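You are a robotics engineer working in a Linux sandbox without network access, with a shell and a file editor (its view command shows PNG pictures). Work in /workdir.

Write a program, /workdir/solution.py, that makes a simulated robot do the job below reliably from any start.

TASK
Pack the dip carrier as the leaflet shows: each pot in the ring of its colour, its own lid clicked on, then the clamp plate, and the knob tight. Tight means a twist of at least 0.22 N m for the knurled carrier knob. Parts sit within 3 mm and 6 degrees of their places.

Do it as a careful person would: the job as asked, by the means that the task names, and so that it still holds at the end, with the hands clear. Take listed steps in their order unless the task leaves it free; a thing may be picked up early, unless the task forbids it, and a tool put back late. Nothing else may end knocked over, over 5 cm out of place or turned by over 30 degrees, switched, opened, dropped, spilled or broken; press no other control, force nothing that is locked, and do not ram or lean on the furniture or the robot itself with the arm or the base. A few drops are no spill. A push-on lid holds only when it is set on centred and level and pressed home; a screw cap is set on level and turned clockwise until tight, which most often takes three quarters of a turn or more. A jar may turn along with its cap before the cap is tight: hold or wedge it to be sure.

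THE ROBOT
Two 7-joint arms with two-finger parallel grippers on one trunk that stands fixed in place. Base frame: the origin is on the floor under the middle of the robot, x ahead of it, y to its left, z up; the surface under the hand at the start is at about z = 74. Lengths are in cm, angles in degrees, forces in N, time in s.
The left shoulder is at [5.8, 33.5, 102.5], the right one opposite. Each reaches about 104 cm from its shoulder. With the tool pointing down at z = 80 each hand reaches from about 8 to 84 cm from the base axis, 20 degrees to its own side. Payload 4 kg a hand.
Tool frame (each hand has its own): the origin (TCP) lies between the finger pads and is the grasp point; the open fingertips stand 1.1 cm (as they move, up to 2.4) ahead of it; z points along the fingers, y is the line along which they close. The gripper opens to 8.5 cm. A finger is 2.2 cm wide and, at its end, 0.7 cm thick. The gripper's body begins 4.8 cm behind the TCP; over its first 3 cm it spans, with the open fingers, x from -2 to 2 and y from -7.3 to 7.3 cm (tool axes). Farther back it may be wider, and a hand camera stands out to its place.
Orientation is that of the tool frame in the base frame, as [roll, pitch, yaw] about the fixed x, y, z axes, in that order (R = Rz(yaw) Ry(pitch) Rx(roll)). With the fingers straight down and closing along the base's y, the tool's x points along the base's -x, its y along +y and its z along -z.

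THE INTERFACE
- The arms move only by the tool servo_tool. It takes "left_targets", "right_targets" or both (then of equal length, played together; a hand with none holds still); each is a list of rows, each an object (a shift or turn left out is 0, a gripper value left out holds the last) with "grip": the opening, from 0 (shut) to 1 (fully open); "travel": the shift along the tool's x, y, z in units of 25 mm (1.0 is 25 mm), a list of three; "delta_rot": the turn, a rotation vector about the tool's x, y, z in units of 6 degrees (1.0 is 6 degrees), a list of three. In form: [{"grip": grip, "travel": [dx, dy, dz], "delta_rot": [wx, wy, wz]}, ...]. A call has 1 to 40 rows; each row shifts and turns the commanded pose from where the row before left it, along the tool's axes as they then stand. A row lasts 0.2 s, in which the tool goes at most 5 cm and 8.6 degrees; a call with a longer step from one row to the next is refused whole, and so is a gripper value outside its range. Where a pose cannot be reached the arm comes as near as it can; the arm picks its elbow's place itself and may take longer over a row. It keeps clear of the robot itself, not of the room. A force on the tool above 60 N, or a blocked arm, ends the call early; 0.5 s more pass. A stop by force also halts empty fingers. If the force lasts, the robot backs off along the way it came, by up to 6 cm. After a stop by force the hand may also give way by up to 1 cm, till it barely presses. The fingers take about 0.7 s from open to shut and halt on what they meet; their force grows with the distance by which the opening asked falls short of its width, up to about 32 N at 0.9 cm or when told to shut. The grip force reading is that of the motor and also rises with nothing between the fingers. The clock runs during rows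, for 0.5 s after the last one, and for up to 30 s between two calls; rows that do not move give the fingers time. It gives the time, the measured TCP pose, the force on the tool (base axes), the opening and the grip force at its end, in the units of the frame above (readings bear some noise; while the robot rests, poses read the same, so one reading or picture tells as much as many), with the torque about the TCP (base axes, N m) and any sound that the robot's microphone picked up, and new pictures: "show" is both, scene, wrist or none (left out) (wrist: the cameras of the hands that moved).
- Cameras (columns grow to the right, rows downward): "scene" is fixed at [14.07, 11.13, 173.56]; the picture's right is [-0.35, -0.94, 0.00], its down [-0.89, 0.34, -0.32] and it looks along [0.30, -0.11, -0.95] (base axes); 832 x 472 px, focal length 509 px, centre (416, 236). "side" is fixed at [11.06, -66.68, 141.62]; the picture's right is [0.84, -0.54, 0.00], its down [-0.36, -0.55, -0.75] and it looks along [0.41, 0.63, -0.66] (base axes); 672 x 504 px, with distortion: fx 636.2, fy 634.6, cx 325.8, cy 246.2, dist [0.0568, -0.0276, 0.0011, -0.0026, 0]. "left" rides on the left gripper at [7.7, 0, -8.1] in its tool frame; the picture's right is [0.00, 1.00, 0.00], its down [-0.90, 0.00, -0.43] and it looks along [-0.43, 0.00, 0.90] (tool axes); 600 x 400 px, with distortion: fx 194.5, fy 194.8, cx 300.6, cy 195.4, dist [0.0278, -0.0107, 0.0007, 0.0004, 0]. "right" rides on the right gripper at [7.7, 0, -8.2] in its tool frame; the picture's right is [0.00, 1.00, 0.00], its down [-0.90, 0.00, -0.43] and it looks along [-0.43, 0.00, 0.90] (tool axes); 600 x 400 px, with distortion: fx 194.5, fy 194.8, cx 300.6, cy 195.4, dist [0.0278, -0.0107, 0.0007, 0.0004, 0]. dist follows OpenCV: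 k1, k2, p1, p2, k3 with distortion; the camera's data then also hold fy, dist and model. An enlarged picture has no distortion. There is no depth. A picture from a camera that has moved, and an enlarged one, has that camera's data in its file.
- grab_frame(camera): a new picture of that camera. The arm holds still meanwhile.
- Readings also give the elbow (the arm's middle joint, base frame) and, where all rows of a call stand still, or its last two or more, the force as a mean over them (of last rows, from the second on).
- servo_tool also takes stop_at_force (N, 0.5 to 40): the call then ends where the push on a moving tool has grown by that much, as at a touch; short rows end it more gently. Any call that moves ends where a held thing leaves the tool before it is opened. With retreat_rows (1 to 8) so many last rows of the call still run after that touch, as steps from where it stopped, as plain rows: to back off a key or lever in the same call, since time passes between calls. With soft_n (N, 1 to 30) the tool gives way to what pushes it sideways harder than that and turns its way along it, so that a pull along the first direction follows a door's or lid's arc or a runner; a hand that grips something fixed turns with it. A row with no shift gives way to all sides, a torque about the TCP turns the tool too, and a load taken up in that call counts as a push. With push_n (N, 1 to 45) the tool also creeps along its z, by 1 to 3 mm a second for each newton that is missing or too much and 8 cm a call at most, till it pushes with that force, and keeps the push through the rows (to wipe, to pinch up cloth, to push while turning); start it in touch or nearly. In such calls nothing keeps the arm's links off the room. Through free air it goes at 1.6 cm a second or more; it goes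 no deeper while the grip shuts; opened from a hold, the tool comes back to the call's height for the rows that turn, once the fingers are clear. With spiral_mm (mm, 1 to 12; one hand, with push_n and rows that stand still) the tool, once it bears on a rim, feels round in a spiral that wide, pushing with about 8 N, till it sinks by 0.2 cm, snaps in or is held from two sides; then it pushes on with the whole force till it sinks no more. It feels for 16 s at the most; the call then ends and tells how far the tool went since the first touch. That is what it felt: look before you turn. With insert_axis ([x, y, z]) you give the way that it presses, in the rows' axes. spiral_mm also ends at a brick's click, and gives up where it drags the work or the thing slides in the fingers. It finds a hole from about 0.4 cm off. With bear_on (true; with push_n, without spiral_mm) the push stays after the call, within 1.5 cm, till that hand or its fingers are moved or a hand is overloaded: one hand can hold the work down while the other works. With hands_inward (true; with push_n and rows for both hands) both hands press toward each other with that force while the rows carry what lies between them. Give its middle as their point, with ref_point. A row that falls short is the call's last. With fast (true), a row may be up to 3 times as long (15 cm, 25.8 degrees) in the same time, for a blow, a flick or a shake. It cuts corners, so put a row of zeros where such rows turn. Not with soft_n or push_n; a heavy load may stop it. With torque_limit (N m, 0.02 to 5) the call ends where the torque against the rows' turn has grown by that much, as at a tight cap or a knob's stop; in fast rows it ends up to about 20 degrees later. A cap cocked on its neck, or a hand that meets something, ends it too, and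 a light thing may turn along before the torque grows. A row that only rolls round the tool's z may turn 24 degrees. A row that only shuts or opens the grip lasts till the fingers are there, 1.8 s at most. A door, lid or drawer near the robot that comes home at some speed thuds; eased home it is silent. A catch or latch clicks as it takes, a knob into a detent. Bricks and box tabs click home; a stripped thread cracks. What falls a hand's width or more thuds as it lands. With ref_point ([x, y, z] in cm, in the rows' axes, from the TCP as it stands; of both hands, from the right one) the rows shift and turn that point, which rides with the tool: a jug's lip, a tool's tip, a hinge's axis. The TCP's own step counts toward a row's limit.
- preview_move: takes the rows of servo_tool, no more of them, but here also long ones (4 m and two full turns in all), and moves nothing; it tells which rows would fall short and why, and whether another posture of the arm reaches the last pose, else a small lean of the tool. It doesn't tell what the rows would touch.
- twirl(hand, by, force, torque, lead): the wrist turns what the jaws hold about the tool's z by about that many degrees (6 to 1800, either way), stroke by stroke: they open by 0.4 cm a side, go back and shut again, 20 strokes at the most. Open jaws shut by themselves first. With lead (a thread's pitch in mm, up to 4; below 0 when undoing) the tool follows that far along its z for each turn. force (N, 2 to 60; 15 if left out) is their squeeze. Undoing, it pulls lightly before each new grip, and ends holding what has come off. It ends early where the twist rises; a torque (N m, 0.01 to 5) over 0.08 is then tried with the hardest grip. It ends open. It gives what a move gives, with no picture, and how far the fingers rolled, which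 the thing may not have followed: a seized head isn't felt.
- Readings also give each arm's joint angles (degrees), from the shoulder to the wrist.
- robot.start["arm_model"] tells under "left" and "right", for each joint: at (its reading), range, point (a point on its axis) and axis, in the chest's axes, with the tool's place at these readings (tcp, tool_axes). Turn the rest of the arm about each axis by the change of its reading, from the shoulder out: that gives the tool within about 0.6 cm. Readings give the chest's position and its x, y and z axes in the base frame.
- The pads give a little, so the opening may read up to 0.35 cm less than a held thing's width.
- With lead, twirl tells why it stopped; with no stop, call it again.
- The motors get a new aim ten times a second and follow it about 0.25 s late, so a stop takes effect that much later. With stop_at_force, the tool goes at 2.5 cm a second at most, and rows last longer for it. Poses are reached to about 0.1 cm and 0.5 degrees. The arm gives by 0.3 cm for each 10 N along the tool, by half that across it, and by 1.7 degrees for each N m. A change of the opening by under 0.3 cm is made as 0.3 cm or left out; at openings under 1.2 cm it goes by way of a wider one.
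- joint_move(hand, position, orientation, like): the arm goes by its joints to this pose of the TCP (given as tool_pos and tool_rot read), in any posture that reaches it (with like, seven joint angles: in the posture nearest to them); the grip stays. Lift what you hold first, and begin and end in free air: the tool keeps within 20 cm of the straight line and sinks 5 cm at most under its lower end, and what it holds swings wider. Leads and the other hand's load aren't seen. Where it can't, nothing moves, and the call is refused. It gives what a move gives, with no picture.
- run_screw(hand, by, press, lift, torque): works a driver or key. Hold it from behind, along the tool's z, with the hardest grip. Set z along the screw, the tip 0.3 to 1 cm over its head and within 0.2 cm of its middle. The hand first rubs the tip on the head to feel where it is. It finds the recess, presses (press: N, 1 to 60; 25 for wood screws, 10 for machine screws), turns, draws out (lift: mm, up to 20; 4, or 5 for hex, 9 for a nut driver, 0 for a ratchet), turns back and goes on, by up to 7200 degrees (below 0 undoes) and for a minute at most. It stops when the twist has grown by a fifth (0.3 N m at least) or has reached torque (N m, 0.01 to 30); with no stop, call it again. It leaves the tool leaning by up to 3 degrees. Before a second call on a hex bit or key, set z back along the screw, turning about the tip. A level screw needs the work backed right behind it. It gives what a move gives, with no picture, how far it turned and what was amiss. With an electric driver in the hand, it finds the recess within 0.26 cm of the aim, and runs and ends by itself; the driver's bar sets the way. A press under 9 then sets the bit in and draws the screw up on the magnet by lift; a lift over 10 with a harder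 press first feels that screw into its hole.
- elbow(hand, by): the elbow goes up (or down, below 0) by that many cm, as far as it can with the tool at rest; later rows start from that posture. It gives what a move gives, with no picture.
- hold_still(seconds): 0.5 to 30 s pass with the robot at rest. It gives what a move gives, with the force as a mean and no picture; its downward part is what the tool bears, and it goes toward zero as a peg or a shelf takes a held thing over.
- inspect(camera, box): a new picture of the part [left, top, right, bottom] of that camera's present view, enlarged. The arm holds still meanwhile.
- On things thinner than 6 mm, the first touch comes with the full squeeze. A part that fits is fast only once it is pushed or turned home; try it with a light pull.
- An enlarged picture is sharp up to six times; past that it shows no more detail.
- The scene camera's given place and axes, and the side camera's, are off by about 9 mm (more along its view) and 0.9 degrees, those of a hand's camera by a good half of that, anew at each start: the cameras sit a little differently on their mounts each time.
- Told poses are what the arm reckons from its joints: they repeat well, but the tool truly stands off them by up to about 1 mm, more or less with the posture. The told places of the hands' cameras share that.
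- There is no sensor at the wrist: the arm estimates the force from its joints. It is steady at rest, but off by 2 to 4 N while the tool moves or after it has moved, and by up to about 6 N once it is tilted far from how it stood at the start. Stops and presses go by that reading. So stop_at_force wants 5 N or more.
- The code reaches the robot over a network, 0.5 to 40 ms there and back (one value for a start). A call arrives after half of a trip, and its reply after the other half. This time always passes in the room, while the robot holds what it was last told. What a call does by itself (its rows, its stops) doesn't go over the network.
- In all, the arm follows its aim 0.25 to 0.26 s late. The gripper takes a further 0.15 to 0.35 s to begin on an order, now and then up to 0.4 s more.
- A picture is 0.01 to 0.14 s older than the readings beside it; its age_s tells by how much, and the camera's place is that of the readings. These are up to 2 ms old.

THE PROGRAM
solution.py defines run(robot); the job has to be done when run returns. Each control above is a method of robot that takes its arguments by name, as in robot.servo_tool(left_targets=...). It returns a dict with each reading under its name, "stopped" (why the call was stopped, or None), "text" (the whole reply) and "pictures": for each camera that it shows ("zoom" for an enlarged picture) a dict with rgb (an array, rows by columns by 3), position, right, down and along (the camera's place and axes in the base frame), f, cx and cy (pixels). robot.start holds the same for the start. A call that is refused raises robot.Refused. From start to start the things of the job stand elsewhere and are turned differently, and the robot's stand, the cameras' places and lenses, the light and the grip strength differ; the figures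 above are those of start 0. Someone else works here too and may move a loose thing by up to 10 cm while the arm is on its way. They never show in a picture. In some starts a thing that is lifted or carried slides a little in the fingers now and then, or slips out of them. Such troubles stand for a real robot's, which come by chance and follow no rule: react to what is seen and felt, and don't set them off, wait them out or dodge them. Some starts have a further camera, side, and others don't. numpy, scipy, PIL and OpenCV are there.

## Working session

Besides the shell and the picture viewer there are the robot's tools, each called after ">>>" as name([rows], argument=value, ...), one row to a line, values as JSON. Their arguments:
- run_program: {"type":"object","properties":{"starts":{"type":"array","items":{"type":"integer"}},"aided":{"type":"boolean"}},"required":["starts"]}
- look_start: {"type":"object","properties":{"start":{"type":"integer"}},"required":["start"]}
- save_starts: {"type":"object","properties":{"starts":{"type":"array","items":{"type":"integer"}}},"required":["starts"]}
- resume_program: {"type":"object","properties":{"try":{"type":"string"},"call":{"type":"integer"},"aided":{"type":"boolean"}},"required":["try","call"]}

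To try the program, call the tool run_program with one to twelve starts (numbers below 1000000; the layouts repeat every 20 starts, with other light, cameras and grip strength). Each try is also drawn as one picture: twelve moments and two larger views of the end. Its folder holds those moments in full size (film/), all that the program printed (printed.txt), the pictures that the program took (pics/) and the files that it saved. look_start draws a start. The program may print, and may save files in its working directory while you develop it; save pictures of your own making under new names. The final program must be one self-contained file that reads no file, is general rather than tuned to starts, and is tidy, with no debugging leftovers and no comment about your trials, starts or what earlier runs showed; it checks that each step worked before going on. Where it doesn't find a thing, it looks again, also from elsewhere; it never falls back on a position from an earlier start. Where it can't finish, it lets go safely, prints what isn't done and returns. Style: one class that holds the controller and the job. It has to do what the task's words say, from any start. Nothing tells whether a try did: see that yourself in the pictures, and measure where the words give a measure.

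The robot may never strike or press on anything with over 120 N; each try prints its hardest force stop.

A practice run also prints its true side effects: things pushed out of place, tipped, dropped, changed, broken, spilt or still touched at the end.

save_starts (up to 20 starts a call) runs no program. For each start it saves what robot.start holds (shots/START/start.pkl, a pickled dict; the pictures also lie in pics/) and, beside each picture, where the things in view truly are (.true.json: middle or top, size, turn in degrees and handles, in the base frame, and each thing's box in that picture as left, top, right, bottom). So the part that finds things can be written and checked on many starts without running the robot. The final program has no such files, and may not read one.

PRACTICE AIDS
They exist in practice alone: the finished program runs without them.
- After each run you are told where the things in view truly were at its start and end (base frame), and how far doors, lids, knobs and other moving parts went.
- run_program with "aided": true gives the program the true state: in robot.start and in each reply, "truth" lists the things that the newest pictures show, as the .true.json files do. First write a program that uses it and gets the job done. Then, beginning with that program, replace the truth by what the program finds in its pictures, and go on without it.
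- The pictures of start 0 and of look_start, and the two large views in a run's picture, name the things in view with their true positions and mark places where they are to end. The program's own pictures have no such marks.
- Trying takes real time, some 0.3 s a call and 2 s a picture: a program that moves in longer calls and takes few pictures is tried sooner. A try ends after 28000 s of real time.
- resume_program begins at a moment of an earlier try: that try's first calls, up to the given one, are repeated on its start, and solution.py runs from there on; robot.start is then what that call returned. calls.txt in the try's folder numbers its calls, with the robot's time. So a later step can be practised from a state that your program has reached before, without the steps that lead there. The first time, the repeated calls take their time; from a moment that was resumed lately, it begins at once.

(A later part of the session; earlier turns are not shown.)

>>> run_program(starts=[900000,900002,900004,900006,900008,900011,900013,900015,900017,900019])

```text
start 900000: the program ran to its end; ended at 1541 s after 916 calls; force stops 0; side effects: none; picture: runs/071_start900000/film.png
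truly, at the start (base frame, cm): slate dip carrier middle [43.4, 0.9, 78.5], turned 1.0 degrees; red dip pot middle [33.2, -17.3, 76.8], turned 67.0 degrees; yellow dip pot middle [45.4, 21.1, 76.8], turned 92.0 degrees; green dip pot middle [38.3, 18.6, 76.8], turned 64.0 degrees; blue dip pot middle [44.6, -33.4, 76.8], turned -136.0 degrees; white dip pot middle [36.1, 29.8, 76.8], turned 92.0 degrees; clamp plate middle [56.6, -18.5, 75.6], turned 90.0 degrees; red dip lid middle [54.4, 21.5, 75.3], turned 92.0 degrees; yellow dip lid middle [42.5, -18.6, 75.3], turned -17.0 degrees; green dip lid middle [54.1, 30.5, 75.3], turned 92.0 degrees; blue dip lid middle [45.1, 30.1, 75.3], turned 92.0 degrees; white dip lid middle [54.0, -33.8, 75.3], turned 31.0 degrees; knurled carrier knob middle [33.6, -31.5, 76.0], turned 54.0 degrees; dip pot board middle [47.2, 28.2, 74.4], turned -88.0 degrees; dip lid board middle [47.8, -24.0, 74.4], turned -90.0 degrees; dip carrier leaflet middle [77.8, -6.9, 87.3], turned -85.0 degrees
truly, at the end (base frame, cm): slate dip carrier middle [43.4, 0.9, 78.5], turned 1.0 degrees; red dip pot middle [43.6, -6.0, 77.6], turned 85.0 degrees; yellow dip pot middle [49.9, -1.0, 77.6], turned 159.0 degrees; green dip pot middle [47.4, 6.4, 77.6], turned 56.0 degrees; blue dip pot middle [39.4, 6.3, 77.6], turned 79.0 degrees; white dip pot middle [37.0, -1.3, 77.6], turned 39.0 degrees; clamp plate middle [43.5, 0.9, 80.8], turned 142.0 degrees; red dip lid middle [43.6, -6.0, 79.4], turned 76.0 degrees; yellow dip lid middle [49.9, -1.0, 79.4], turned 19.0 degrees; green dip lid middle [47.4, 6.4, 79.4], turned -154.0 degrees; blue dip lid middle [39.4, 6.3, 79.4], turned 43.0 degrees; white dip lid middle [37.0, -1.3, 79.4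], turned 94.0 degrees; knurled carrier knob middle [43.4, 0.9, 83.6], turned 162.0 degrees; dip lid board middle [47.8, -24.0, 74.4], turned -90.0 degrees; dip pot board middle [47.2, 28.2, 74.4], turned -88.0 degrees; dip carrier leaflet middle [77.8, -6.9, 87.3], turned -85.0 degrees
DONE
yellowP DROP; redP DROP; whiteP DROP; blueP DROP; blueP turned; blueP turned; yellowL DROP; redL DROP; blueL DROP; greenL DROP; whiteL DROP; whiteL turned; whiteL turned; whiteL turned; plate: DROP; knob: DROP
twists pops 0 0 calls 916 pics 238 sim 1540.9 real 1844

start 900002: the program ran to its end; ended at 1086 s after 693 calls; force stops 0; side effects: none; picture: runs/071_start900002/film.png
truly, at the start (base frame, cm): slate dip carrier middle [51.7, 1.4, 78.5], turned -91.0 degrees; red dip pot middle [38.9, -18.3, 76.8], turned -91.0 degrees; yellow dip pot middle [48.9, 16.7, 76.8], turned -104.0 degrees; green dip pot middle [41.8, 19.0, 76.8], turned 90.0 degrees; blue dip pot middle [48.4, -25.0, 76.8], turned -89.0 degrees; white dip pot middle [42.2, 31.5, 76.8], turned -133.0 degrees; clamp plate middle [61.6, -18.3, 75.6], turned 92.0 degrees; red dip lid middle [62.2, 17.1, 75.3], turned -73.0 degrees; yellow dip lid middle [49.9, -17.2, 75.3], turned 92.0 degrees; green dip lid middle [59.8, 30.1, 75.3], turned 69.0 degrees; blue dip lid middle [51.0, 31.4, 75.3], turned -158.0 degrees; white dip lid middle [49.6, -35.0, 75.3], turned -16.0 degrees; knurled carrier knob middle [35.0, -28.7, 75.2], turned 167.0 degrees; dip lid board middle [53.0, -24.1, 74.4], turned -88.0 degrees; dip pot board middle [52.8, 26.0, 74.4], turned -90.0 degrees
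truly, at the end (base frame, cm): slate dip carrier middle [51.7, 1.4, 78.5], turned -91.0 degrees; red dip pot middle [44.9, 1.6, 77.6], turned -75.0 degrees; yellow dip pot middle [49.5, -5.0, 77.6], turned -119.0 degrees; green dip pot middle [57.1, -2.8, 77.6], turned 65.0 degrees; blue dip pot middle [57.3, 5.2, 77.6], turned 77.0 degrees; white dip pot middle [49.7, 8.0, 77.6], turned -100.0 degrees; clamp plate middle [51.7, 1.4, 80.8], turned 131.0 degrees; red dip lid middle [44.9, 1.6, 79.4], turned -129.0 degrees; yellow dip lid middle [49.5, -5.0, 79.4], turned 105.0 degrees; green dip lid middle [57.1, -2.8, 79.4], turned -5.0 degrees; blue dip lid middle [57.3, 5.2, 79.4], turned 176.0 degrees; white dip lid middle [49.7, 8.0, 79.4], turned 7.0 degrees; knurled carrier knob middle [51.7, 1.4, 83.6], turned -119.0 degrees; dip pot board middle [52.8, 26.0, 74.4], turned -90.0 degrees; dip lid board middle [53.0, -24.1, 74.4], turned -88.0 degrees; dip carrier leaflet middle [83.0, 3.2, 87.3], turned -94.0 degrees
DONE
yellowP DROP; greenP DROP; redP DROP; blueP DROP; redL DROP; greenL DROP; blueL DROP; whiteL DROP; plate: DROP; knob: DROP
twists pops 0 0 calls 693 pics 179 sim 1086.1 real 1209

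start 900004: the program ran to its end; ended at 398 s after 231 calls; force stops 0; side effects: dip white is still touched; picture: runs/071_start900004/film.png
truly, at the start (base frame, cm): slate dip carrier middle [52.8, 1.0, 78.5], turned -90.0 degrees; red dip pot middle [44.1, -17.9, 76.8], turned -94.0 degrees; yellow dip pot middle [50.9, 16.0, 76.8], turned -150.0 degrees; green dip pot middle [43.2, 21.1, 76.8], turned -57.0 degrees; blue dip pot middle [44.0, -30.8, 76.8], turned 11.0 degrees; white dip pot middle [41.1, 28.2, 76.8], turned 88.0 degrees; clamp plate middle [62.3, -18.2, 75.6], turned 90.0 degrees; red dip lid middle [58.9, 18.7, 75.3], turned 88.0 degrees; yellow dip lid middle [50.8, -16.7, 75.3], turned 90.0 degrees; green dip lid middle [59.1, 27.7, 75.3], turned 88.0 degrees; blue dip lid middle [50.0, 30.8, 75.3], turned 166.0 degrees; white dip lid middle [55.5, -35.9, 75.3], turned 73.0 degrees; knurled carrier knob middle [34.2, -25.3, 75.2], turned 156.0 degrees; dip pot board middle [52.1, 25.9, 74.4], turned -92.0 degrees; dip lid board middle [53.5, -23.7, 74.4], turned -90.0 degrees
truly, at the end (base frame, cm): slate dip carrier middle [52.8, 1.0, 78.5], turned -90.0 degrees; red dip pot middle [46.0, 0.9, 77.6], turned -97.0 degrees; yellow dip pot middle [50.7, -5.5, 77.6], turned 141.0 degrees; green dip pot middle [51.5, 16.7, 76.8], turned -162.0 degrees; blue dip pot middle [44.0, -30.8, 76.8], turned 11.0 degrees; white dip pot middle [50.7, 7.4, 77.6], turned 56.0 degrees; clamp plate middle [62.3, -18.2, 75.6], turned 90.0 degrees; red dip lid middle [58.9, 18.7, 75.3], turned 88.0 degrees; yellow dip lid middle [50.8, -16.7, 75.3], turned 90.0 degrees; green dip lid middle [59.1, 27.7, 75.3], turned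 88.0 degrees; blue dip lid middle [50.0, 30.8, 75.3], turned 166.0 degrees; white dip lid middle [55.5, -35.9, 75.3], turned 73.0 degrees; knurled carrier knob middle [34.2, -25.3, 75.2], turned 156.0 degrees; dip pot board middle [52.1, 25.9, 74.4], turned -92.0 degrees; dip carrier leaflet middle [81.3, 2.5, 87.3], turned -89.0 degrees; dip lid board middle [53.5, -23.7, 74.4], turned -90.0 degrees
                   ~~~~~~~~~^^^^^^
  File "solution.py", line 1302, in g
    try: return f(self, *a, **k)
                ~^^^^^^^^^^^^^^^
  File "solution.py", line 1223, in pack
    self.set_on(name)
    ~~~~~~~~~~~^^^^^^
  File "solution.py", line 1045, in set_on
    self.move(pos + UP * (entry + 0.5), rot, via=[np.r_[pos[:2], self.pose()[0][2]]], pace=1.0, within=0.12)
    ~~~~~~~~~^^^^^^^^^^^^^^^^^^^^^^^^^^^^^^^^^^^^^^^^^^^^^^^^^^^^^^^^^^^^^^^^^^^^^^^^^^^^^^^^^^^^^^^^^^^^^^^
  File "solution.py", line 706, in move
    self.aims.pop(self.hand)
    ~~~~~~~~~~~~~^^^^^^^^^^^
KeyError: 'left'

twists pops 0 0 calls 231 pics 67 sim 397.6 real 644

start 900006: the program ran to its end; ended at 2037 s after 1110 calls; force stops 0; side effects: none; picture: runs/071_start900006/film.png
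truly, at the start (base frame, cm): slate dip carrier middle [45.9, -3.6, 78.5], turned -92.0 degrees; red dip pot middle [31.7, -20.0, 76.5], turned -78.0 degrees; yellow dip pot middle [45.6, 15.5, 76.8], turned 93.0 degrees; green dip pot middle [36.6, 15.1, 76.8], turned 93.0 degrees; blue dip pot middle [51.3, -33.0, 76.8], turned -178.0 degrees; white dip pot middle [36.2, 24.1, 76.8], turned 93.0 degrees; clamp plate middle [56.6, -23.5, 75.6], turned 90.0 degrees; red dip lid middle [54.6, 15.9, 75.3], turned 93.0 degrees; yellow dip lid middle [61.5, -34.3, 75.3], turned -89.0 degrees; green dip lid middle [54.2, 24.9, 75.3], turned 93.0 degrees; blue dip lid middle [43.2, 23.6, 75.3], turned -160.0 degrees; white dip lid middle [43.6, -34.7, 75.3], turned -86.0 degrees; knurled carrier knob middle [56.8, -40.4, 76.0], turned -1.0 degrees; dip pot board middle [47.3, 22.6, 74.4], turned -87.0 degrees; dip carrier leaflet middle [76.8, 1.4, 87.3], turned -85.0 degrees; dip lid board middle [47.8, -29.0, 74.4], turned -90.0 degrees
truly, at the end (base frame, cm): slate dip carrier middle [45.9, -3.6, 78.5], turned -91.0 degrees; red dip pot middle [39.2, -3.5, 77.6], turned -111.0 degrees; yellow dip pot middle [43.7, -10.0, 77.6], turned 62.0 degrees; green dip pot middle [51.3, -7.7, 77.6], turned 33.0 degrees; blue dip pot middle [51.4, 0.1, 77.6], turned -78.0 degrees; white dip pot middle [44.0, 2.9, 77.6], turned -108.0 degrees; clamp plate middle [45.9, -3.6, 80.8], turned 147.0 degrees; red dip lid middle [39.2, -3.5, 79.4], turned 62.0 degrees; yellow dip lid middle [43.7, -10.0, 79.4], turned -70.0 degrees; green dip lid middle [51.3, -7.7, 79.4], turned 104.0 degrees; blue dip lid middle [51.4, 0.1, 79.4], turned 174.0 degrees; white dip lid middle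 [44.0, 2.9, 79.4], turned 23.0 degrees; knurled carrier knob middle [45.9, -3.6, 83.6], turned 63.0 degrees; dip lid board middle [47.8, -29.0, 74.4], turned -90.0 degrees; dip pot board middle [47.3, 22.6, 74.4], turned -87.0 degrees; dip carrier leaflet middle [76.8, 1.4, 87.3], turned -85.0 degrees
DONE
yellowP DROP; greenP DROP; greenP turned; redP DROP; whiteP DROP; whiteP turned; blueP DROP; whiteP the fingers didn't get down to it; redL DROP; redL turned; blueL DROP; blueL it wasn't seen well enough to take it; greenL DROP; greenL the arm can't reach its place; whiteL DROP; yellowL DROP; redL turned; plate: DROP; knob: DROP
twists pops 0 0 calls 1110 pics 309 sim 2036.7 real 2502

start 900008: the program ran to its end; ended at 2147 s after 851 calls; force stops 0; side effects: none; picture: runs/071_start900008/film.png
truly, at the start (base frame, cm): slate dip carrier middle [42.0, 6.1, 78.5], turned -90.0 degrees; red dip pot middle [27.2, -9.3, 76.6], turned 125.0 degrees; yellow dip pot middle [42.7, 22.4, 76.8], turned -64.0 degrees; green dip pot middle [32.3, 23.5, 76.8], turned 90.0 degrees; blue dip pot middle [24.0, -26.6, 76.0], turned 96.0 degrees; white dip pot middle [32.3, 32.5, 76.8], turned 90.0 degrees; clamp plate middle [52.0, -13.7, 75.6], turned 89.0 degrees; red dip lid middle [51.7, 22.1, 75.3], turned -15.0 degrees; yellow dip lid middle [40.7, -10.2, 75.3], turned -104.0 degrees; green dip lid middle [50.6, 36.0, 75.3], turned -13.0 degrees; blue dip lid middle [41.3, 32.5, 75.3], turned 90.0 degrees; white dip lid middle [43.9, -26.9, 75.3], turned -154.0 degrees; knurled carrier knob middle [51.1, -29.6, 76.0], turned 124.0 degrees; dip pot board middle [43.3, 30.5, 74.4], turned -90.0 degrees; dip lid board middle [43.1,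 -19.1, 74.4], turned -91.0 degrees; dip carrier leaflet middle [71.7, -3.3, 87.3], turned -88.0 degrees
truly, at the end (base frame, cm): slate dip carrier middle [44.7, 4.7, 78.5], turned -90.0 degrees; red dip pot middle [37.9, 4.7, 77.6], turned -149.0 degrees; yellow dip pot middle [42.6, -1.8, 77.6], turned -139.0 degrees; green dip pot middle [23.0, 0.7, 76.4], turned -133.0 degrees; blue dip pot middle [50.2, 8.7, 77.6], turned -134.0 degrees; white dip pot middle [42.7, 11.1, 77.6], turned 104.0 degrees; clamp plate middle [52.0, -13.7, 75.6], turned 89.0 degrees; red dip lid middle [51.7, 22.1, 75.3], turned -15.0 degrees; yellow dip lid middle [40.7, -10.2, 75.3], turned -104.0 degrees; green dip lid middle [50.6, 36.0, 75.3], turned -13.0 degrees; blue dip lid middle [41.3, 32.5, 75.3], turned 90.0 degrees; white dip lid middle [43.9, -26.9, 75.3], turned -154.0 degrees; knurled carrier knob middle [51.1, -29.6, 76.0], turned 124.0 degrees; dip pot board middle [43.3, 30.6, 74.4], turned -90.0 degrees; dip lid board middle [43.1, -19.1, 74.4], turned -91.0 degrees; tea towel middle [71.7, 56.9, 76.2], its own corners [[73.0, 70.5, 74.1], [65.9, 56.3, 74.1], [79.4, 45.5, 74.1], [73.9, 53.9, 79.4]], 19% lying open
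not done: green pot, white lid, blue lid, green lid, yellow lid, red lid, plate, knob
yellowP DROP; greenP DROP; greenP it wasn't seen well enough to take it; greenP it wasn't seen well enough to take it; redP DROP; blueP DROP; greenP it wasn't seen well enough to take it; greenP it wasn't seen well enough to take it; greenP it wasn't seen well enough to take it; greenP it wasn't seen well enough to take it; greenP it wasn't seen well enough to take it
twists pops 0 0 calls 851 pics 287 sim 2147.3 real 2955

start 900011: the program ran to its end; ended at 1207 s after 743 calls; force stops 0; side effects: none; picture: runs/071_start900011/film.png
truly, at the start (base frame, cm): slate dip carrier middle [54.2, 5.9, 78.5], turned -91.0 degrees; red dip pot middle [39.0, -10.6, 76.8], turned -25.0 degrees; yellow dip pot middle [52.7, 21.7, 76.8], turned -104.0 degrees; green dip pot middle [41.8, 24.0, 76.8], turned 90.0 degrees; blue dip pot middle [62.9, -31.5, 76.8], turned 19.0 degrees; white dip pot middle [43.4, 31.1, 76.8], turned 109.0 degrees; clamp plate middle [61.8, -14.5, 75.6], turned 90.0 degrees; red dip lid middle [60.1, 21.5, 75.3], turned -177.0 degrees; yellow dip lid middle [51.0, -11.0, 75.3], turned -25.0 degrees; green dip lid middle [60.2, 31.6, 75.3], turned 76.0 degrees; blue dip lid middle [51.8, 36.3, 75.3], turned -53.0 degrees; white dip lid middle [42.0, -28.5, 75.3], turned 66.0 degrees; knurled carrier knob middle [41.6, -20.0, 76.0], turned 81.0 degrees; dip pot board middle [52.8, 31.0, 74.4], turned -90.0 degrees; dip lid board middle [52.9, -19.9, 74.4], turned -90.0 degrees; dip carrier leaflet middle [83.0, 15.9, 87.3], turned -99.0 degrees
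truly, at the end (base frame, cm): slate dip carrier middle [54.2, 5.9, 78.5], turned -91.0 degrees; red dip pot middle [47.5, 6.1, 77.6], turned 37.0 degrees; yellow dip pot middle [51.9, -0.4, 77.6], turned -140.0 degrees; green dip pot middle [59.5, 1.8, 77.6], turned -4.0 degrees; blue dip pot middle [59.9, 9.8, 77.6], turned 7.0 degrees; white dip pot middle [52.3, 12.4, 77.6], turned 88.0 degrees; clamp plate middle [54.2, 5.9, 80.8], turned -179.0 degrees; red dip lid middle [47.5, 6.1, 79.4], turned 150.0 degrees; yellow dip lid middle [51.9, -0.4, 79.4], turned -19.0 degrees; green dip lid middle [59.5, 1.8, 79.4], turned -11.0 degrees; blue dip lid middle [59.9, 9.8, 79.4], turned -91.0 degrees; white dip lid middle [52.3, 12.4, 79.4], turned 114.0 degrees; knurled carrier knob middle [54.2, 5.9, 83.6], turned 119.0 degrees; dip pot board middle [52.8, 31.0, 74.4], turned -90.0 degrees; dip lid board middle [52.9, -19.9, 74.4], turned -90.0 degrees; dip carrier leaflet middle [83.0, 15.9, 87.3], turned -99.0 degrees
DONE
yellowP DROP; greenP DROP; redP DROP; blueP DROP; redL DROP; yellowL DROP; greenL DROP; blueL DROP; whiteL DROP; plate: DROP; knob: DROP
twists pops 0 0 calls 743 pics 191 sim 1207.2 real 1581

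start 900013: the program ran to its end; ended at 1405 s after 870 calls; force stops 0; side effects: none; picture: runs/071_start900013/film.png
truly, at the start (base frame, cm): slate dip carrier middle [43.0, 1.4, 78.5], turned -90.0 degrees; red dip pot middle [28.5, -17.0, 76.8], turned 15.0 degrees; yellow dip pot middle [40.5, 21.6, 76.8], turned 176.0 degrees; green dip pot middle [31.8, 19.0, 76.8], turned 90.0 degrees; blue dip pot middle [53.6, -37.4, 76.6], turned -158.0 degrees; white dip pot middle [31.0, 30.8, 76.8], turned 24.0 degrees; clamp plate middle [51.6, -18.5, 75.6], turned 90.0 degrees; red dip lid middle [49.1, 17.9, 75.3], turned 180.0 degrees; yellow dip lid middle [40.8, -16.0, 75.3], turned -163.0 degrees; green dip lid middle [52.1, 31.0, 75.3], turned -14.0 degrees; blue dip lid middle [40.0, 29.9, 75.3], turned 114.0 degrees; white dip lid middle [30.1, -35.5, 75.3], turned 34.0 degrees; knurled carrier knob middle [43.2, -34.8, 76.0], turned -15.0 degrees; dip pot board middle [42.8, 26.0, 74.4], turned -90.0 degrees; dip carrier leaflet middle [74.6, -0.6, 87.3], turned -81.0 degrees; dip lid board middle [42.8, -24.0, 74.4], turned -90.0 degrees
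truly, at the end (base frame, cm): slate dip carrier middle [43.0, 1.5, 78.5], turned -90.0 degrees; red dip pot middle [36.2, 1.4, 77.6], turned -146.0 degrees; yellow dip pot middle [41.0, -5.0, 77.6], turned -178.0 degrees; green dip pot middle [48.6, -2.5, 77.6], turned -2.0 degrees; blue dip pot middle [48.6, 5.4, 77.6], turned 145.0 degrees; white dip pot middle [41.0, 8.0, 77.6], turned 28.0 degrees; clamp plate middle [42.9, 1.4, 80.8], turned 176.0 degrees; red dip lid middle [36.3, 1.4, 79.4], turned 152.0 degrees; yellow dip lid middle [41.0, -5.0, 79.4], turned 154.0 degrees; green dip lid middle [48.6, -2.5, 79.4], turned 22.0 degrees; blue dip lid middle [48.6, 5.4, 79.4], turned 116.0 degrees; white dip lid middle [41.0, 8.0, 79.4], turned 75.0 degrees; knurled carrier knob middle [43.0, 1.5, 83.6], turned 58.0 degrees; dip pot board middle [42.8, 26.0, 74.4], turned -90.0 degrees; dip lid board middle [42.8, -24.0, 74.4], turned -90.0 degrees; dip carrier leaflet middle [74.6, -0.6, 87.3], turned -81.0 degrees
DONE
yellowP DROP; greenP DROP; whiteP DROP; blueP DROP; redP DROP; yellowL DROP; yellowL it wasn't seen well enough to take it; blueL DROP; yellowL turned; greenL DROP; whiteL DROP; yellowL turned; plate: DROP; knob: DROP
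twists pops 0 0 calls 870 pics 226 sim 1404.7 real 1642

start 900015: the program ran to its end; ended at 1467 s after 909 calls; force stops 0; side effects: none; picture: runs/071_start900015/film.png
truly, at the start (base frame, cm): slate dip carrier middle [42.8, 1.0, 78.5], turned -90.0 degrees; red dip pot middle [30.1, -15.4, 76.8], turned -114.0 degrees; yellow dip pot middle [39.8, 16.6, 76.8], turned 41.0 degrees; green dip pot middle [31.8, 19.0, 76.8], turned 90.0 degrees; blue dip pot middle [31.7, -30.5, 76.8], turned 157.0 degrees; white dip pot middle [31.5, 31.1, 76.8], turned -114.0 degrees; clamp plate middle [52.0, -18.6, 75.6], turned 91.0 degrees; red dip lid middle [49.8, 19.0, 75.3], turned 90.0 degrees; yellow dip lid middle [40.4, -17.4, 75.3], turned 91.0 degrees; green dip lid middle [49.9, 32.0, 75.3], turned 15.0 degrees; blue dip lid middle [40.8, 28.0, 75.3], turned 90.0 degrees; white dip lid middle [46.1, -35.6, 75.3], turned 95.0 degrees; knurled carrier knob middle [39.2, -29.6, 76.0], turned -134.0 degrees; dip pot board middle [42.8, 26.0, 74.4], turned -90.0 degrees; dip lid board middle [43.3, -24.3, 74.4], turned -89.0 degrees; dip carrier leaflet middle [73.3, 10.0, 87.3], turned -97.0 degrees
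truly, at the end (base frame, cm): slate dip carrier middle [42.8, 1.0, 78.5], turned -90.0 degrees; red dip pot middle [36.1, 1.0, 77.6], turned -80.0 degrees; yellow dip pot middle [40.7, -5.4, 77.6], turned 76.0 degrees; green dip pot middle [48.4, -3.0, 77.6], turned 101.0 degrees; blue dip pot middle [48.4, 5.0, 77.6], turned 164.0 degrees; white dip pot middle [40.8, 7.5, 77.6], turned 143.0 degrees; clamp plate middle [42.8, 1.1, 80.8], turned 143.0 degrees; red dip lid middle [36.1, 1.0, 79.4], turned 118.0 degrees; yellow dip lid middle [40.7, -5.4, 79.4], turned 148.0 degrees; green dip lid middle [48.4, -3.0, 79.4], turned 67.0 degrees; blue dip lid middle [48.4, 5.0, 79.4], turned 70.0 degrees; white dip lid middle [40.8, 7.5, 79.4], turned -168.0 degrees; knurled carrier knob middle [42.8, 1.0, 83.6], turned -53.0 degrees; dip pot board middle [42.8, 26.0, 74.4], turned -90.0 degrees; dip lid board middle [43.3, -24.3, 74.4], turned -89.0 degrees; dip carrier leaflet middle [73.3, 10.0, 87.3], turned -97.0 degrees
DONE
yellowP DROP; redP DROP; greenP DROP; whiteP DROP; whiteP turned; blueP DROP; yellowL DROP; yellowL it wasn't seen well enough to take it; redL DROP; redL it wasn't seen well enough to take it; blueL DROP; redL turned; greenL DROP; whiteL DROP; redL turned; plate: DROP; knob: DROP
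twists pops 0 0 calls 909 pics 247 sim 1467.3 real 1686

start 900017: the program ran to its end; ended at 2119 s after 1192 calls; force stops 0; side effects: none; picture: runs/071_start900017/film.png
truly, at the start (base frame, cm): slate dip carrier middle [47.8, -4.0, 78.5], turned -90.0 degrees; red dip pot middle [31.7, -23.4, 76.5], turned -27.0 degrees; yellow dip pot middle [44.4, 14.1, 76.8], turned -125.0 degrees; green dip pot middle [36.2, 13.9, 76.8], turned 89.0 degrees; blue dip pot middle [48.5, -34.8, 76.8], turned 36.0 degrees; white dip pot middle [36.3, 22.9, 76.8], turned 89.0 degrees; clamp plate middle [56.8, -24.5, 75.6], turned 88.0 degrees; red dip lid middle [54.2, 13.6, 75.3], turned 89.0 degrees; yellow dip lid middle [45.2, -22.6, 75.3], turned 88.0 degrees; green dip lid middle [54.3, 22.6, 75.3], turned 89.0 degrees; blue dip lid middle [46.4, 24.3, 75.3], turned 58.0 degrees; white dip lid middle [52.2, -42.6, 75.3], turned -5.0 degrees; knurled carrier knob middle [38.6, -39.5, 76.0], turned -73.0 degrees; dip lid board middle [47.8, -29.7, 74.4], turned -92.0 degrees; dip pot board middle [47.3, 20.7, 74.4], turned -91.0 degrees; dip carrier leaflet middle [78.0, -8.1, 87.3], turned -96.0 degrees
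truly, at the end (base frame, cm): slate dip carrier middle [47.8, -4.0, 78.5], turned -90.0 degrees; red dip pot middle [41.1, -4.0, 77.6], turned 54.0 degrees; yellow dip pot middle [45.8, -10.4, 77.6], turned -151.0 degrees; green dip pot middle [53.3, -8.0, 77.6], turned 27.0 degrees; blue dip pot middle [53.4, 0.0, 77.6], turned 173.0 degrees; white dip pot middle [45.8, 2.5, 77.6], turned 102.0 degrees; clamp plate middle [47.9, -3.9, 80.8], turned 176.0 degrees; red dip lid middle [41.1, -4.0, 79.4], turned 35.0 degrees; yellow dip lid middle [45.8, -10.4, 79.4], turned 68.0 degrees; green dip lid middle [53.3, -8.0, 79.4], turned -69.0 degrees; blue dip lid middle [53.4, 0.0, 79.4], turned 64.0 degrees; white dip lid middle [45.8, 2.5, 79.4], turned -102.0 degrees; knurled carrier knob middle [47.8, -4.0, 83.6], turned 137.0 degrees; dip pot board middle [47.3, 20.8, 74.4], turned -91.0 degrees; dip lid board middle [47.9, -29.7, 74.4], turned -92.0 degrees; dip carrier leaflet middle [78.0, -8.1, 87.3], turned -96.0 degrees
DONE
yellowP DROP; greenP DROP; redP it slipped out of the fingers; redP DROP; whiteP DROP; blueP DROP; blueP turned; blueP turned; blueP it slipped out of the fingers; blueP it slipped out of the fingers; yellowL DROP; greenL DROP; greenL turned; blueL DROP; whiteL DROP; whiteL turned; whiteL turned; greenL it slipped out of the fingers; greenL the arm can't reach its place; greenL turned; greenL turned; plate: DROP; knob: DROP; knob: turned
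twists pops 0 0 calls 1192 pics 333 sim 2118.7 real 2587

start 900019: the program ran to its end; ended at 1650 s after 967 calls; force stops 0; side effects: none; picture: runs/071_start900019/film.png
truly, at the start (base frame, cm): slate dip carrier middle [52.8, -9.0, 78.5], turned -90.0 degrees; red dip pot middle [37.6, -27.0, 76.8], turned -179.0 degrees; yellow dip pot middle [50.5, 9.8, 76.8], turned 89.0 degrees; green dip pot middle [42.5, 12.8, 76.8], turned 94.0 degrees; blue dip pot middle [43.1, -38.3, 76.8], turned -171.0 degrees; white dip pot middle [41.7, 19.0, 76.8], turned 89.0 degrees; clamp plate middle [57.9, -28.3, 75.6], turned 94.0 degrees; red dip lid middle [62.2, 10.4, 75.3], turned 154.0 degrees; yellow dip lid middle [46.6, -25.9, 75.3], turned 73.0 degrees; green dip lid middle [58.4, 20.0, 75.3], turned 111.0 degrees; blue dip lid middle [50.7, 18.8, 75.3], turned 89.0 degrees; white dip lid middle [50.3, -41.7, 75.3], turned -168.0 degrees; knurled carrier knob middle [57.4, -38.6, 76.0], turned -180.0 degrees; dip lid board middle [49.5, -34.4, 74.4], turned -86.0 degrees; dip pot board middle [52.6, 16.8, 74.4], turned -91.0 degrees; dip carrier leaflet middle [82.2, 0.6, 87.3], turned -95.0 degrees
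truly, at the end (base frame, cm): slate dip carrier middle [52.8, -9.0, 78.5], turned -90.0 degrees; red dip pot middle [46.1, -9.1, 77.6], turned -103.0 degrees; yellow dip pot middle [50.8, -15.4, 77.6], turned 133.0 degrees; green dip pot middle [58.3, -12.9, 77.6], turned 30.0 degrees; blue dip pot middle [58.3, -5.0, 77.6], turned 158.0 degrees; white dip pot middle [50.8, -2.5, 77.6], turned 111.0 degrees; clamp plate middle [52.8, -9.0, 80.8], turned 117.0 degrees; red dip lid middle [46.1, -9.1, 79.4], turned 101.0 degrees; yellow dip lid middle [50.8, -15.4, 79.4], turned 96.0 degrees; green dip lid middle [58.3, -12.9, 79.4], turned -81.0 degrees; blue dip lid middle [58.3, -5.0, 79.4], turned 103.0 degrees; white dip lid middle [50.8, -2.5, 79.4], turned -130.0 degrees; knurled carrier knob middle [52.8, -9.0, 83.6], turned -145.0 degrees; dip lid board middle [49.5, -34.4, 74.4], turned -86.0 degrees; dip pot board middle [52.6, 16.8, 74.4], turned -91.0 degrees; dip carrier leaflet middle [82.2, 0.6, 87.3], turned -95.0 degrees
DONE
yellowP DROP; yellowP turned; redP DROP; greenP DROP; whiteP DROP; blueP it slipped out of the fingers; blueP DROP; yellowL DROP; yellowL it wasn't seen well enough to take it; redL DROP; redL it wasn't seen well enough to take it; blueL DROP; greenL DROP; greenL turned; whiteL DROP; greenL turned; plate: DROP; knob: DROP
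twists pops 0 0 calls 967 pics 262 sim 1650.3 real 2052
```

```bash
cd /workdir; f=runs/071_start900008/log.txt; n=$(grep -n "DROP ('pot', 'green')" $f | cut -d: -f1); tail -n +$n $f | grep -v -E "servo|look " | cut -c1-170 | head -90
```

```text
DROP ('pot', 'green') [47.44 13.37 85.21] from carrier [2.78 8.69 9.6 ]
!! carry: DROP
!! pack: DROP
> put_back (after call 125)
> find_carrier (after call 126)
      fit  carrier [44.66  4.65 75.59] t0.1 s0.86 d [-0.06  0.07 -0.02] pics [37]
      fit  carrier [44.67  4.66 75.61] t0.0 s0.79 d [ 0.    0.01 -0.  ] pics [38, 39, 40, 41]
> pack ('pot', 'green') (after call 138)
> on_seat ('pot', 'green') (after call 138)
  PLAN green pot [47.49 13.35 85.38] t0.2 s0.00 left lean 0 twist 78 d 48.2 clear 7.0 cpu 0.1
      fit green pot [47.42 11.97 85.25] t4.3 s0.14 d [-0.08 -1.38 -0.13] pics [42]
      fit green pot [47.46 12.09 81.21] t174.2 s0.18 d [-0.26  0.14 -0.05] pics [42]
> survey ('pot', 'green') (after call 141)
      spot_parts  lid [41.2 32.5 75.9] t0.7 s0.90
      spot_parts  lid [50.48 35.99 75.89] t0.2 s0.88
      spot_parts  lid [51.58 22.05 75.93] t0.8 s0.87
      spot_parts  lid [ 40.75 -10.29  75.93] t1.2 s0.85
      spot_parts  plate [ 52.04 -13.72  76.57] t0.4 s0.85
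      spot_parts  pot [32.19 32.45 78.79] t0.0 s0.82
      spot_fallen  pot [43.59 10.44 78.26] t35.8 s0.47
> survey (44, -27) ('pot', 'green') (after call 150)
      spot_parts  lid [ 40.77 -10.27  75.84] t0.7 s0.77
      spot_parts  lid [ 43.84 -26.94  75.86] t0.5 s0.73
      spot_parts  knob [ 51.08 -29.69  77.27] t0.7 s0.73
      spot_parts  plate [ 52.02 -13.78  76.51] t0.5 s0.71
      spot_parts  pot [ 23.97 -26.48  78.  ] t1.5 s0.66
> survey (44, 27) ('pot', 'green') (after call 160)
      spot_parts  lid [51.62 22.06 75.93] t1.0 s0.87
      spot_parts  lid [41.26 32.47 75.94] t0.2 s0.82
      spot_parts  lid [50.54 35.96 75.93] t0.5 s0.80
      spot_parts  pot [32.24 32.44 78.82] t0.4 s0.70
      spot_parts  knob [64.79 52.59 76.1 ] t40.2 s0.42
> survey (31, -25) ('pot', 'green') (after call 170)
      spot_parts  lid [ 40.75 -10.32  75.84] t1.3 s0.78
      spot_parts  knob [ 51.1  -29.77  77.17] t0.9 s0.75
      spot_parts  lid [ 43.85 -27.01  75.79] t0.5 s0.74
      spot_parts  plate [ 52.07 -13.82  76.42] t0.4 s0.66
      spot_parts  pot [ 24.   -26.53  77.81] t2.6 s0.54
      spot_parts  pot [26.58 -9.26 78.37] t17.9 s0.50
> survey (54, -30) ('pot', 'green') (after call 180)
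      spot_parts  lid [ 40.75 -10.18  75.7 ] t1.3 s0.87
      spot_parts  plate [ 52.02 -13.73  76.47] t0.6 s0.77
      spot_parts  lid [ 43.85 -26.89  75.88] t1.1 s0.76
      spot_parts  knob [ 51.07 -29.64  77.3 ] t1.2 s0.73
> survey (31, 25) ('pot', 'green') (after call 189)
      spot_parts  lid [51.71 22.12 75.84] t0.7 s0.91
      spot_parts  lid [41.29 32.56 75.87] t0.3 s0.86
      spot_parts  lid [50.58 36.04 75.88] t0.5 s0.85
      spot_parts  pot [32.27 32.51 78.75] t0.2 s0.77
      spot_fallen  pot [51.52  8.8  78.42] t39.9 s0.47
> survey (54, 30) ('pot', 'green') (after call 199)
      spot_parts  lid [51.63 22.04 75.96] t1.6 s0.87
      spot_parts  lid [41.26 32.45 75.99] t1.0 s0.85
      spot_parts  lid [50.54 35.92 75.99] t1.0 s0.80
      spot_parts  pot [32.23 32.44 78.77] t0.3 s0.76
> survey (38, -48) ('pot', 'green') (after call 208)
      spot_parts  knob [ 51.17 -29.71  77.26] t0.7 s0.86
      spot_parts  lid [ 43.88 -26.97  75.9 ] t0.6 s0.74
> survey (38, 48) ('pot', 'green') (after call 218)
      spot_parts  lid [51.65 22.1  75.93] t0.5 s0.92
      spot_parts  lid [50.57 35.99 75.92] t0.7 s0.86
      spot_parts  lid [41.28 32.53 75.98] t1.4 s0.84
      spot_parts  pot [32.28 32.42 78.67] t5.9 s0.70
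> survey (31, 0) ('pot', 'green') (after call 228)
      spot_parts  lid [51.76 22.01 75.78] t0.5 s0.89
      spot_parts  lid [ 40.64 -10.34  75.75] t1.9 s0.82
      spot_parts  lid [ 43.72 -27.    75.8 ] t0.3 s0.81
      spot_parts  plate [ 51.93 -13.89  76.39] t0.4 s0.69
      spot_parts  pot [26.49 -9.29 78.36] t17.0 s0.63
      spot_parts  pot [ 23.77 -26.6   77.86] t0.4 s0.57
      spot_fallen  pot [37.54  3.84 78.05] t18.6 s0.45
> survey (54, 0) ('pot', 'green') (after call 238)
      spot_parts  lid [51.7  22.07 75.81] t0.8 s0.87
      spot_parts  lid [ 43.69 -26.92  75.82] t0.7 s0.79
      spot_parts  lid [ 40.59 -10.25  75.83] t1.7 s0.77
      spot_parts  plate [ 51.84 -13.77  76.46] t0.4 s0.71
      spot_fallen  pot [50.44  7.26 78.3 ] t44.2 s0.45
      spot_fallen  pot [50.74 -0.47 78.18] t38.5 s0.44
      spot_fallen  pot [38.3   3.46 78.42] t40.8 s0.45
  PLAN green pot [50.74 -0.47 78.18] t38.5 s0.44 right lean 0 twist 102 d 55.7 clear 1.1 cpu 0.9
      fit green pot [50.67 -0.52 78.61] t33.4 s0.51 d [-0.06 -0.05  0.43] pics [87]
      fit green pot [49.22  2.14 74.46] t143.5 s0.60 d [-0.5   0.67 -0.82] pics [87]
  PLAN green pot [49.22  2.14 74.46] t143.5 s0.60 right lean 152 twist 126 d 61.7 clear 1.2 cpu 0.1
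      fit green pot [50.31  2.42 75.14] t144.8 s0.41 d [1.09 0.29 0.68] pics [88]
      fit green pot [50.96  0.31 79.02] t35.8 s0.41 d [-0.5  -0.1   0.61] pics [88]
> survey ('pot', 'green') (after call 256)
      spot_parts  lid [51.57 22.05 75.88] t0.6 s0.89
      spot_parts  plate [ 52.04 -13.78  76.54] t0.4 s0.84
      spot_parts  lid [ 40.75 -10.36  75.84] t0.6 s0.80
      spot_parts  pot [26.57 -9.42 78.37] t17.7 s0.62
```

View /workdir/runs/071_start900008/film.png

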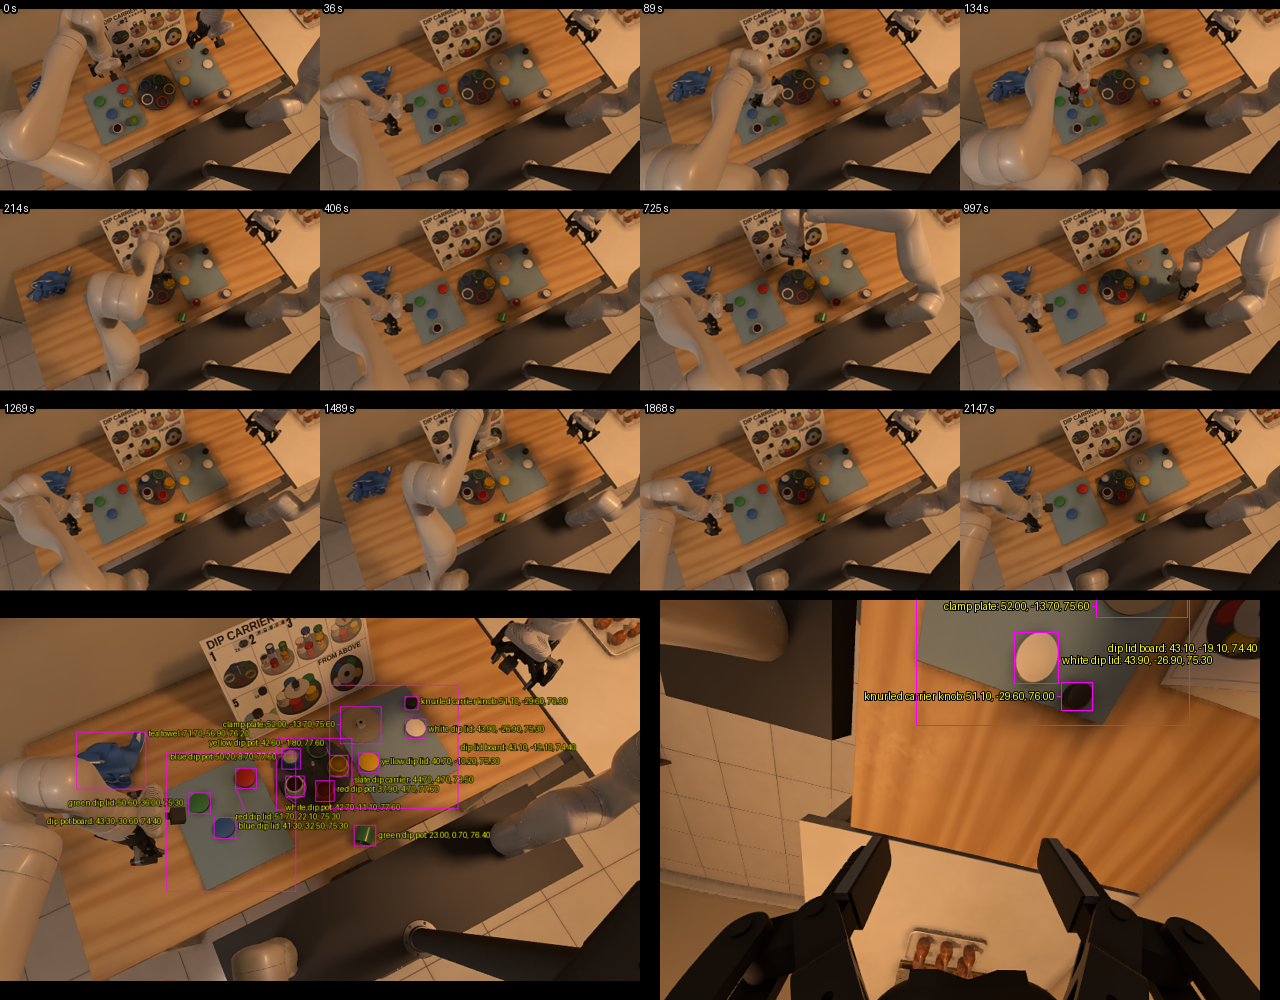

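```bash
cd /workdir; grep -n "^def " vis.py | tr '\n' ';'; echo; sed -n '/^def resting/,/^def gap/p;/^def spot_parts/,/^def spot_carrier/p' vis.py | head -170; f=runs/071_start900008/log.txt; grep -n -E "survey|look " $f | awk '/\(31, 0\)/{c=5} c&&c--' | cut -c1-80 | head -20
```

```text
40:def unit(v):;44:def turn(vector):;48:def swing(a, b):;53:def angle(a, b):;57:def flat_distance(a, b):;61:def make_body(kind, pos, rot=None, colour=None):;66:def moved(body, pos=None, rot=None):;71:def tilt_of(body):;75:def cylinders(body):;82:def height_of(kind):;86:def middle_of(body):;90:def footprint(body):;94:def z_range(body):;102:def gap(points, bodies):;113:def tip_reach(width):;118:def finger_cylinders(pos, rot, width):;126:def hidden(points, view, bodies):;142:def contour(style, radius, height, count, centre=(0, 0, 0), bottom=None, face=1):;181:def outline(body, eye, rows=None):;199:def make_view(picture, mount, tool, width):;211:def remount(view, mount):;217:def project(view, points):;222:def in_frame(view, pixels, margin=4):;227:def sample(image, pixels):;232:def scan_edges(body, view, reach, others=()):;269:def nearest_edges(scan, blur):;277:def fit(body, views, spread, reach, others=(), frame=np.eye(3), give_up=0.0):;320:def edge_marks(body, views, others):;326:def support(body, views, others=()):;332:def shades(body, views, patch, others=()):;347:def circle_map(view, xs, ys, z, radius, blur=0.2):;362:def load_of(carrier, kinds):;368:def spot_carrier(view, z, kinds):;385:def calibrate(carrier, views):;419:def resting(kind, xy, rot, floor):;426:def spot_parts(views, centre, table, kinds, fixed):;466:def evidence(body, views, others):;471:def either_way_up(body, views, others):;478:def spot_fallen(views, centre, table, kind, others):;502:def ring_tints(carrier, views):;517:def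 colour_misses(body, views, tints, others):;
def resting(kind, xy, rot, floor):
    """A part with its top over xy and its lowest point at that height."""
    body = make_body(kind, [xy[0], xy[1], 0], rot)
    body.pos[2] = floor - z_range(body)[0]
    return body


def spot_parts(views, centre, table, kinds, fixed):
def spot_parts(views, centre, table, kinds, fixed):
    """The loose parts of these kinds about the centre, upright or leaning on a board's edge.
    """The loose parts of these kinds about the centre, upright or leaning on a board's edge.


    fixed is the carrier and what is packed.
    fixed is the carrier and what is packed.
    """
    """
    carrier, floor = fixed[0], table + BOARD / 2
    carrier, floor = fixed[0], table + BOARD / 2
    xs, ys = (c + np.arange(-27, 27, GRID) for c in centre[:2])
    xs, ys = (c + np.arange(-27, 27, GRID) for c in centre[:2])
    allowed = np.hypot(xs[:, None] - carrier.pos[0], ys - carrier.pos[1]) > BASE_RADIUS + 1
    allowed = np.hypot(xs[:, None] - carrier.pos[0], ys - carrier.pos[1]) > BASE_RADIUS + 1
    spots = []
    spots = []
    for kind in kinds:
    for kind in kinds:
        radius, height, _ = CIRCLES[kind]
        radius, height, _ = CIRCLES[kind]
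        votes = allowed * sum(circle_map(v, xs, ys, floor + height, radius, 0.3).clip(0) for v in views)
        votes = allowed * sum(circle_map(v, xs, ys, floor + height, radius, 0.3).clip(0) for v in views)
        peaks = np.argwhere((votes == maximum_filter(votes, 15)) & (votes > 0.1))
        peaks = np.argwhere((votes == maximum_filter(votes, 15)) & (votes > 0.1))
        peaks = sorted(peaks, key=lambda p: -votes[tuple(p)])[:3 if kind == "plate" else 14]
        peaks = sorted(peaks, key=lambda p: -votes[tuple(p)])[:3 if kind == "plate" else 14]
        spots += [(kind, (xs[i], ys[j])) for i, j in peaks]
        spots += [(kind, (xs[i], ys[j])) for i, j in peaks]


    def taken(xy, parts):
    def taken(xy, parts):
        return any(flat_distance(xy, part.pos) < CIRCLES[part.kind][0] + 0.8 for part in parts)
        return any(flat_distance(xy, part.pos) < CIRCLES[part.kind][0] + 0.8 for part in parts)


    fits = []
    fits = []
    for heading in (None, *np.radians(np.arange(0, 360, 60))):
    for heading in (None, *np.radians(np.arange(0, 360, 60))):
        for kind, xy in spots:
        for kind, xy in spots:
            if heading is None:
            if heading is None:
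                guess = resting(kind, xy, None, floor)
                guess = resting(kind, xy, None, floor)
            elif taken(xy, [body for body in fits if body.score > 0.6]):
            elif taken(xy, [body for body in fits if body.score > 0.6]):
                continue
                continue
            else:
            else:
                lean = turn(CIRCLES[kind][2] * np.array([np.cos(heading), np.sin(heading), 0]))
                lean = turn(CIRCLES[kind][2] * np.array([np.cos(heading), np.sin(heading), 0]))
                guess = resting(kind, xy, lean, table)
                guess = resting(kind, xy, lean, table)
            body = fit(guess, views, (1, 1, 0.7, 12, 12, 0), 0.7, fixed, give_up=0.2)
            body = fit(guess, views, (1, 1, 0.7, 12, 12, 0), 0.7, fixed, give_up=0.2)
            if (body.score > 0.38 and abs(z_range(body)[0] - floor) < 0.9 and tilt_of(body) < 48
            if (body.score > 0.38 and abs(z_range(body)[0] - floor) < 0.9 and tilt_of(body) < 48
                    and not any(b.kind == kind and np.linalg.norm(b.pos - body.pos) < 1 for b in fixed)):
                    and not any(b.kind == kind and np.linalg.norm(b.pos - body.pos) < 1 for b in fixed)):
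                fits.append(body)
                fits.append(body)
    parts = []
    parts = []
    for body in sorted(fits, key=lambda b: -b.score):
    for body in sorted(fits, key=lambda b: -b.score):
        if not taken(body.pos, parts):
        if not taken(body.pos, parts):
            parts.append(body)
            parts.append(body)
    return parts
    return parts




def evidence(body, views, others):
def evidence(body, views, others):
    """How many more edges the pictures show on the body's outline than chance would."""
    """How many more edges the pictures show on the body's outline than chance would."""
    return (edge_marks(body, views, others) - 0.3).sum()
    return (edge_marks(body, views, others) - 0.3).sum()




def either_way_up(body, views, others):
def either_way_up(body, views, others):
    """The body as it is or upside down, whichever the pictures show."""
    """The body as it is or upside down, whichever the pictures show."""
    flipped = moved(body, 2 * middle_of(body) - body.pos, body.rot @ turn([180, 0, 0]))
    flipped = moved(body, 2 * middle_of(body) - body.pos, body.rot @ turn([180, 0, 0]))
    flipped = fit(flipped, views, (1, 1, 1, 8, 8, 0), 0.5, others, body.rot)
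    flipped = fit(flipped, views, (1, 1, 1, 8, 8, 0), 0.5, others, body.rot)
    return max(body, flipped, key=lambda b: evidence(b, views, others))
    return max(body, flipped, key=lambda b: evidence(b, views, others))




def spot_fallen(views, centre, table, kind, others):
def spot_fallen(views, centre, table, kind, others):
    """Parts of a kind near the centre, the plainest first: on their side, upside down or on other things."""
    """Parts of a kind near the centre, the plainest first: on their side, upside down or on other things."""
    xs, ys = (c + np.arange(-18, 18, GRID) for c in centre[:2])
    xs, ys = (c + np.arange(-18, 18, GRID) for c in centre[:2])
    zs = table + np.arange(1, 9)
    zs = table + np.arange(1, 9)
    votes = np.array([sum(circle_map(v, xs, ys, z, CIRCLES[kind][0], 0.45).clip(0) for v in views) for z in zs])
    votes = np.array([sum(circle_map(v, xs, ys, z, CIRCLES[kind][0], 0.45).clip(0) for v in views) for z in zs])
    peaks = np.argwhere((votes == maximum_filter(votes, (7, 13, 13))) & (votes > 0.05))
    peaks = np.argwhere((votes == maximum_filter(votes, (7, 13, 13))) & (votes > 0.05))
    spots = [np.array([xs[i], ys[j], zs[k] - height_of(kind) / 4])
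    spots = [np.array([xs[i], ys[j], zs[k] - height_of(kind) / 4])
             for k, i, j in sorted(peaks, key=lambda p: -votes[tuple(p)])]
             for k, i, j in sorted(peaks, key=lambda p: -votes[tuple(p)])]
    spots = [np.r_[centre[:2], table + 3]] + [spot for spot in spots if gap(spot[None], others) > -0.3][:18]
    spots = [np.r_[centre[:2], table + 3]] + [spot for spot in spots if gap(spot[None], others) > -0.3][:18]
    turns = [turn(UP * heading) @ turn([lean, 0, 0])
    turns = [turn(UP * heading) @ turn([lean, 0, 0])
             for lean, step in [(0, 360), (45, 60), (90, 30), (135, 60), (180, 360)] for heading in range(0, 360, step)]
             for lean, step in [(0, 360), (45, 60), (90, 30), (135, 60), (180, 360)] for heading in range(0, 360, step)]


    def may_rest(body):
    def may_rest(body):
        height = z_range(body)[0] - table
        height = z_range(body)[0] - table
        propped = any(flat_distance(body.pos, other.pos) < footprint(other) + 2 for other in others)
        propped = any(flat_distance(body.pos, other.pos) < footprint(other) + 2 for other in others)
        return -0.5 < height and (propped or height < BOARD + 0.8) and gap(middle_of(body)[None], others) > 0
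        return -0.5 < height and (propped or height < BOARD + 0.8) and gap(middle_of(body)[None], others) > 0


    fits = [fit(make_body(kind, spot + rot[:, 2] * height_of(kind) / 2, rot), views, (1, 1, 1, 20, 20, 0),
    fits = [fit(make_body(kind, spot + rot[:, 2] * height_of(kind) / 2, rot), views, (1, 1, 1, 20, 20, 0),
                0.9, others, rot, give_up=0.2) for spot in spots for rot in turns]
                0.9, others, rot, give_up=0.2) for spot in spots for rot in turns]
    fits = [either_way_up(body, views, others) for body in fits if body.score > 0.45 and may_rest(body)]
    fits = [either_way_up(body, views, others) for body in fits if body.score > 0.45 and may_rest(body)]
    fits = [(evidence(body, views, others), body) for body in fits]
    fits = [(evidence(body, views, others), body) for body in fits]
    return [body for amount, body in sorted(fits, key=lambda pair: -pair[0]) if amount > 35]
    return [body for amount, body in sorted(fits, key=lambda pair: -pair[0]) if amount > 35]




def ring_tints(carrier, views):
def ring_tints(carrier, views):
    """For each colour its ring's number and how this camera sees that colour."""
    """For each colour its ring's number and how this camera sees that colour."""
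    seen = np.array([np.median(shades(carrier, views, contour("rim", 2.8, RING_HEIGHT, 40, ring)), axis=0)
    seen = np.array([np.median(shades(carrier, views, contour("rim", 2.8, RING_HEIGHT, 40, ring)), axis=0)
                     for ring in RINGS])
                     for ring in RINGS])
    rings = linear_sum_assignment(np.linalg.norm(TINTS[:, None] - seen, axis=2))[1]
    rings = linear_sum_assignment(np.linalg.norm(TINTS[:, None] - seen, axis=2))[1]
    return rings, seen[rings]
365:> survey (31, 0) ('pot', 'green') (after call 228)
369:    look 79 (396, 600, 3) grain 0.016
371:    look 80 (396, 600, 3) grain 0.018
373:    look 81 (396, 600, 3) grain 0.017
375:    look 82 (396, 600, 3) grain 0.015
890:> survey (31, 0) ('pot', 'green') (after call 556)
894:    look 182 (396, 600, 3) grain 0.016
896:    look 183 (396, 600, 3) grain 0.016
898:    look 184 (396, 600, 3) grain 0.016
900:    look 185 (396, 600, 3) grain 0.014
1343:> survey (31, 0) ('pot', 'green') (after call 836)
1347:    look 283 (396, 600, 3) grain 0.015
1349:    look 284 (396, 600, 3) grain 0.017
1351:    look 285 (396, 600, 3) grain 0.016
1353:    look 286 (396, 600, 3) grain 0.013
```

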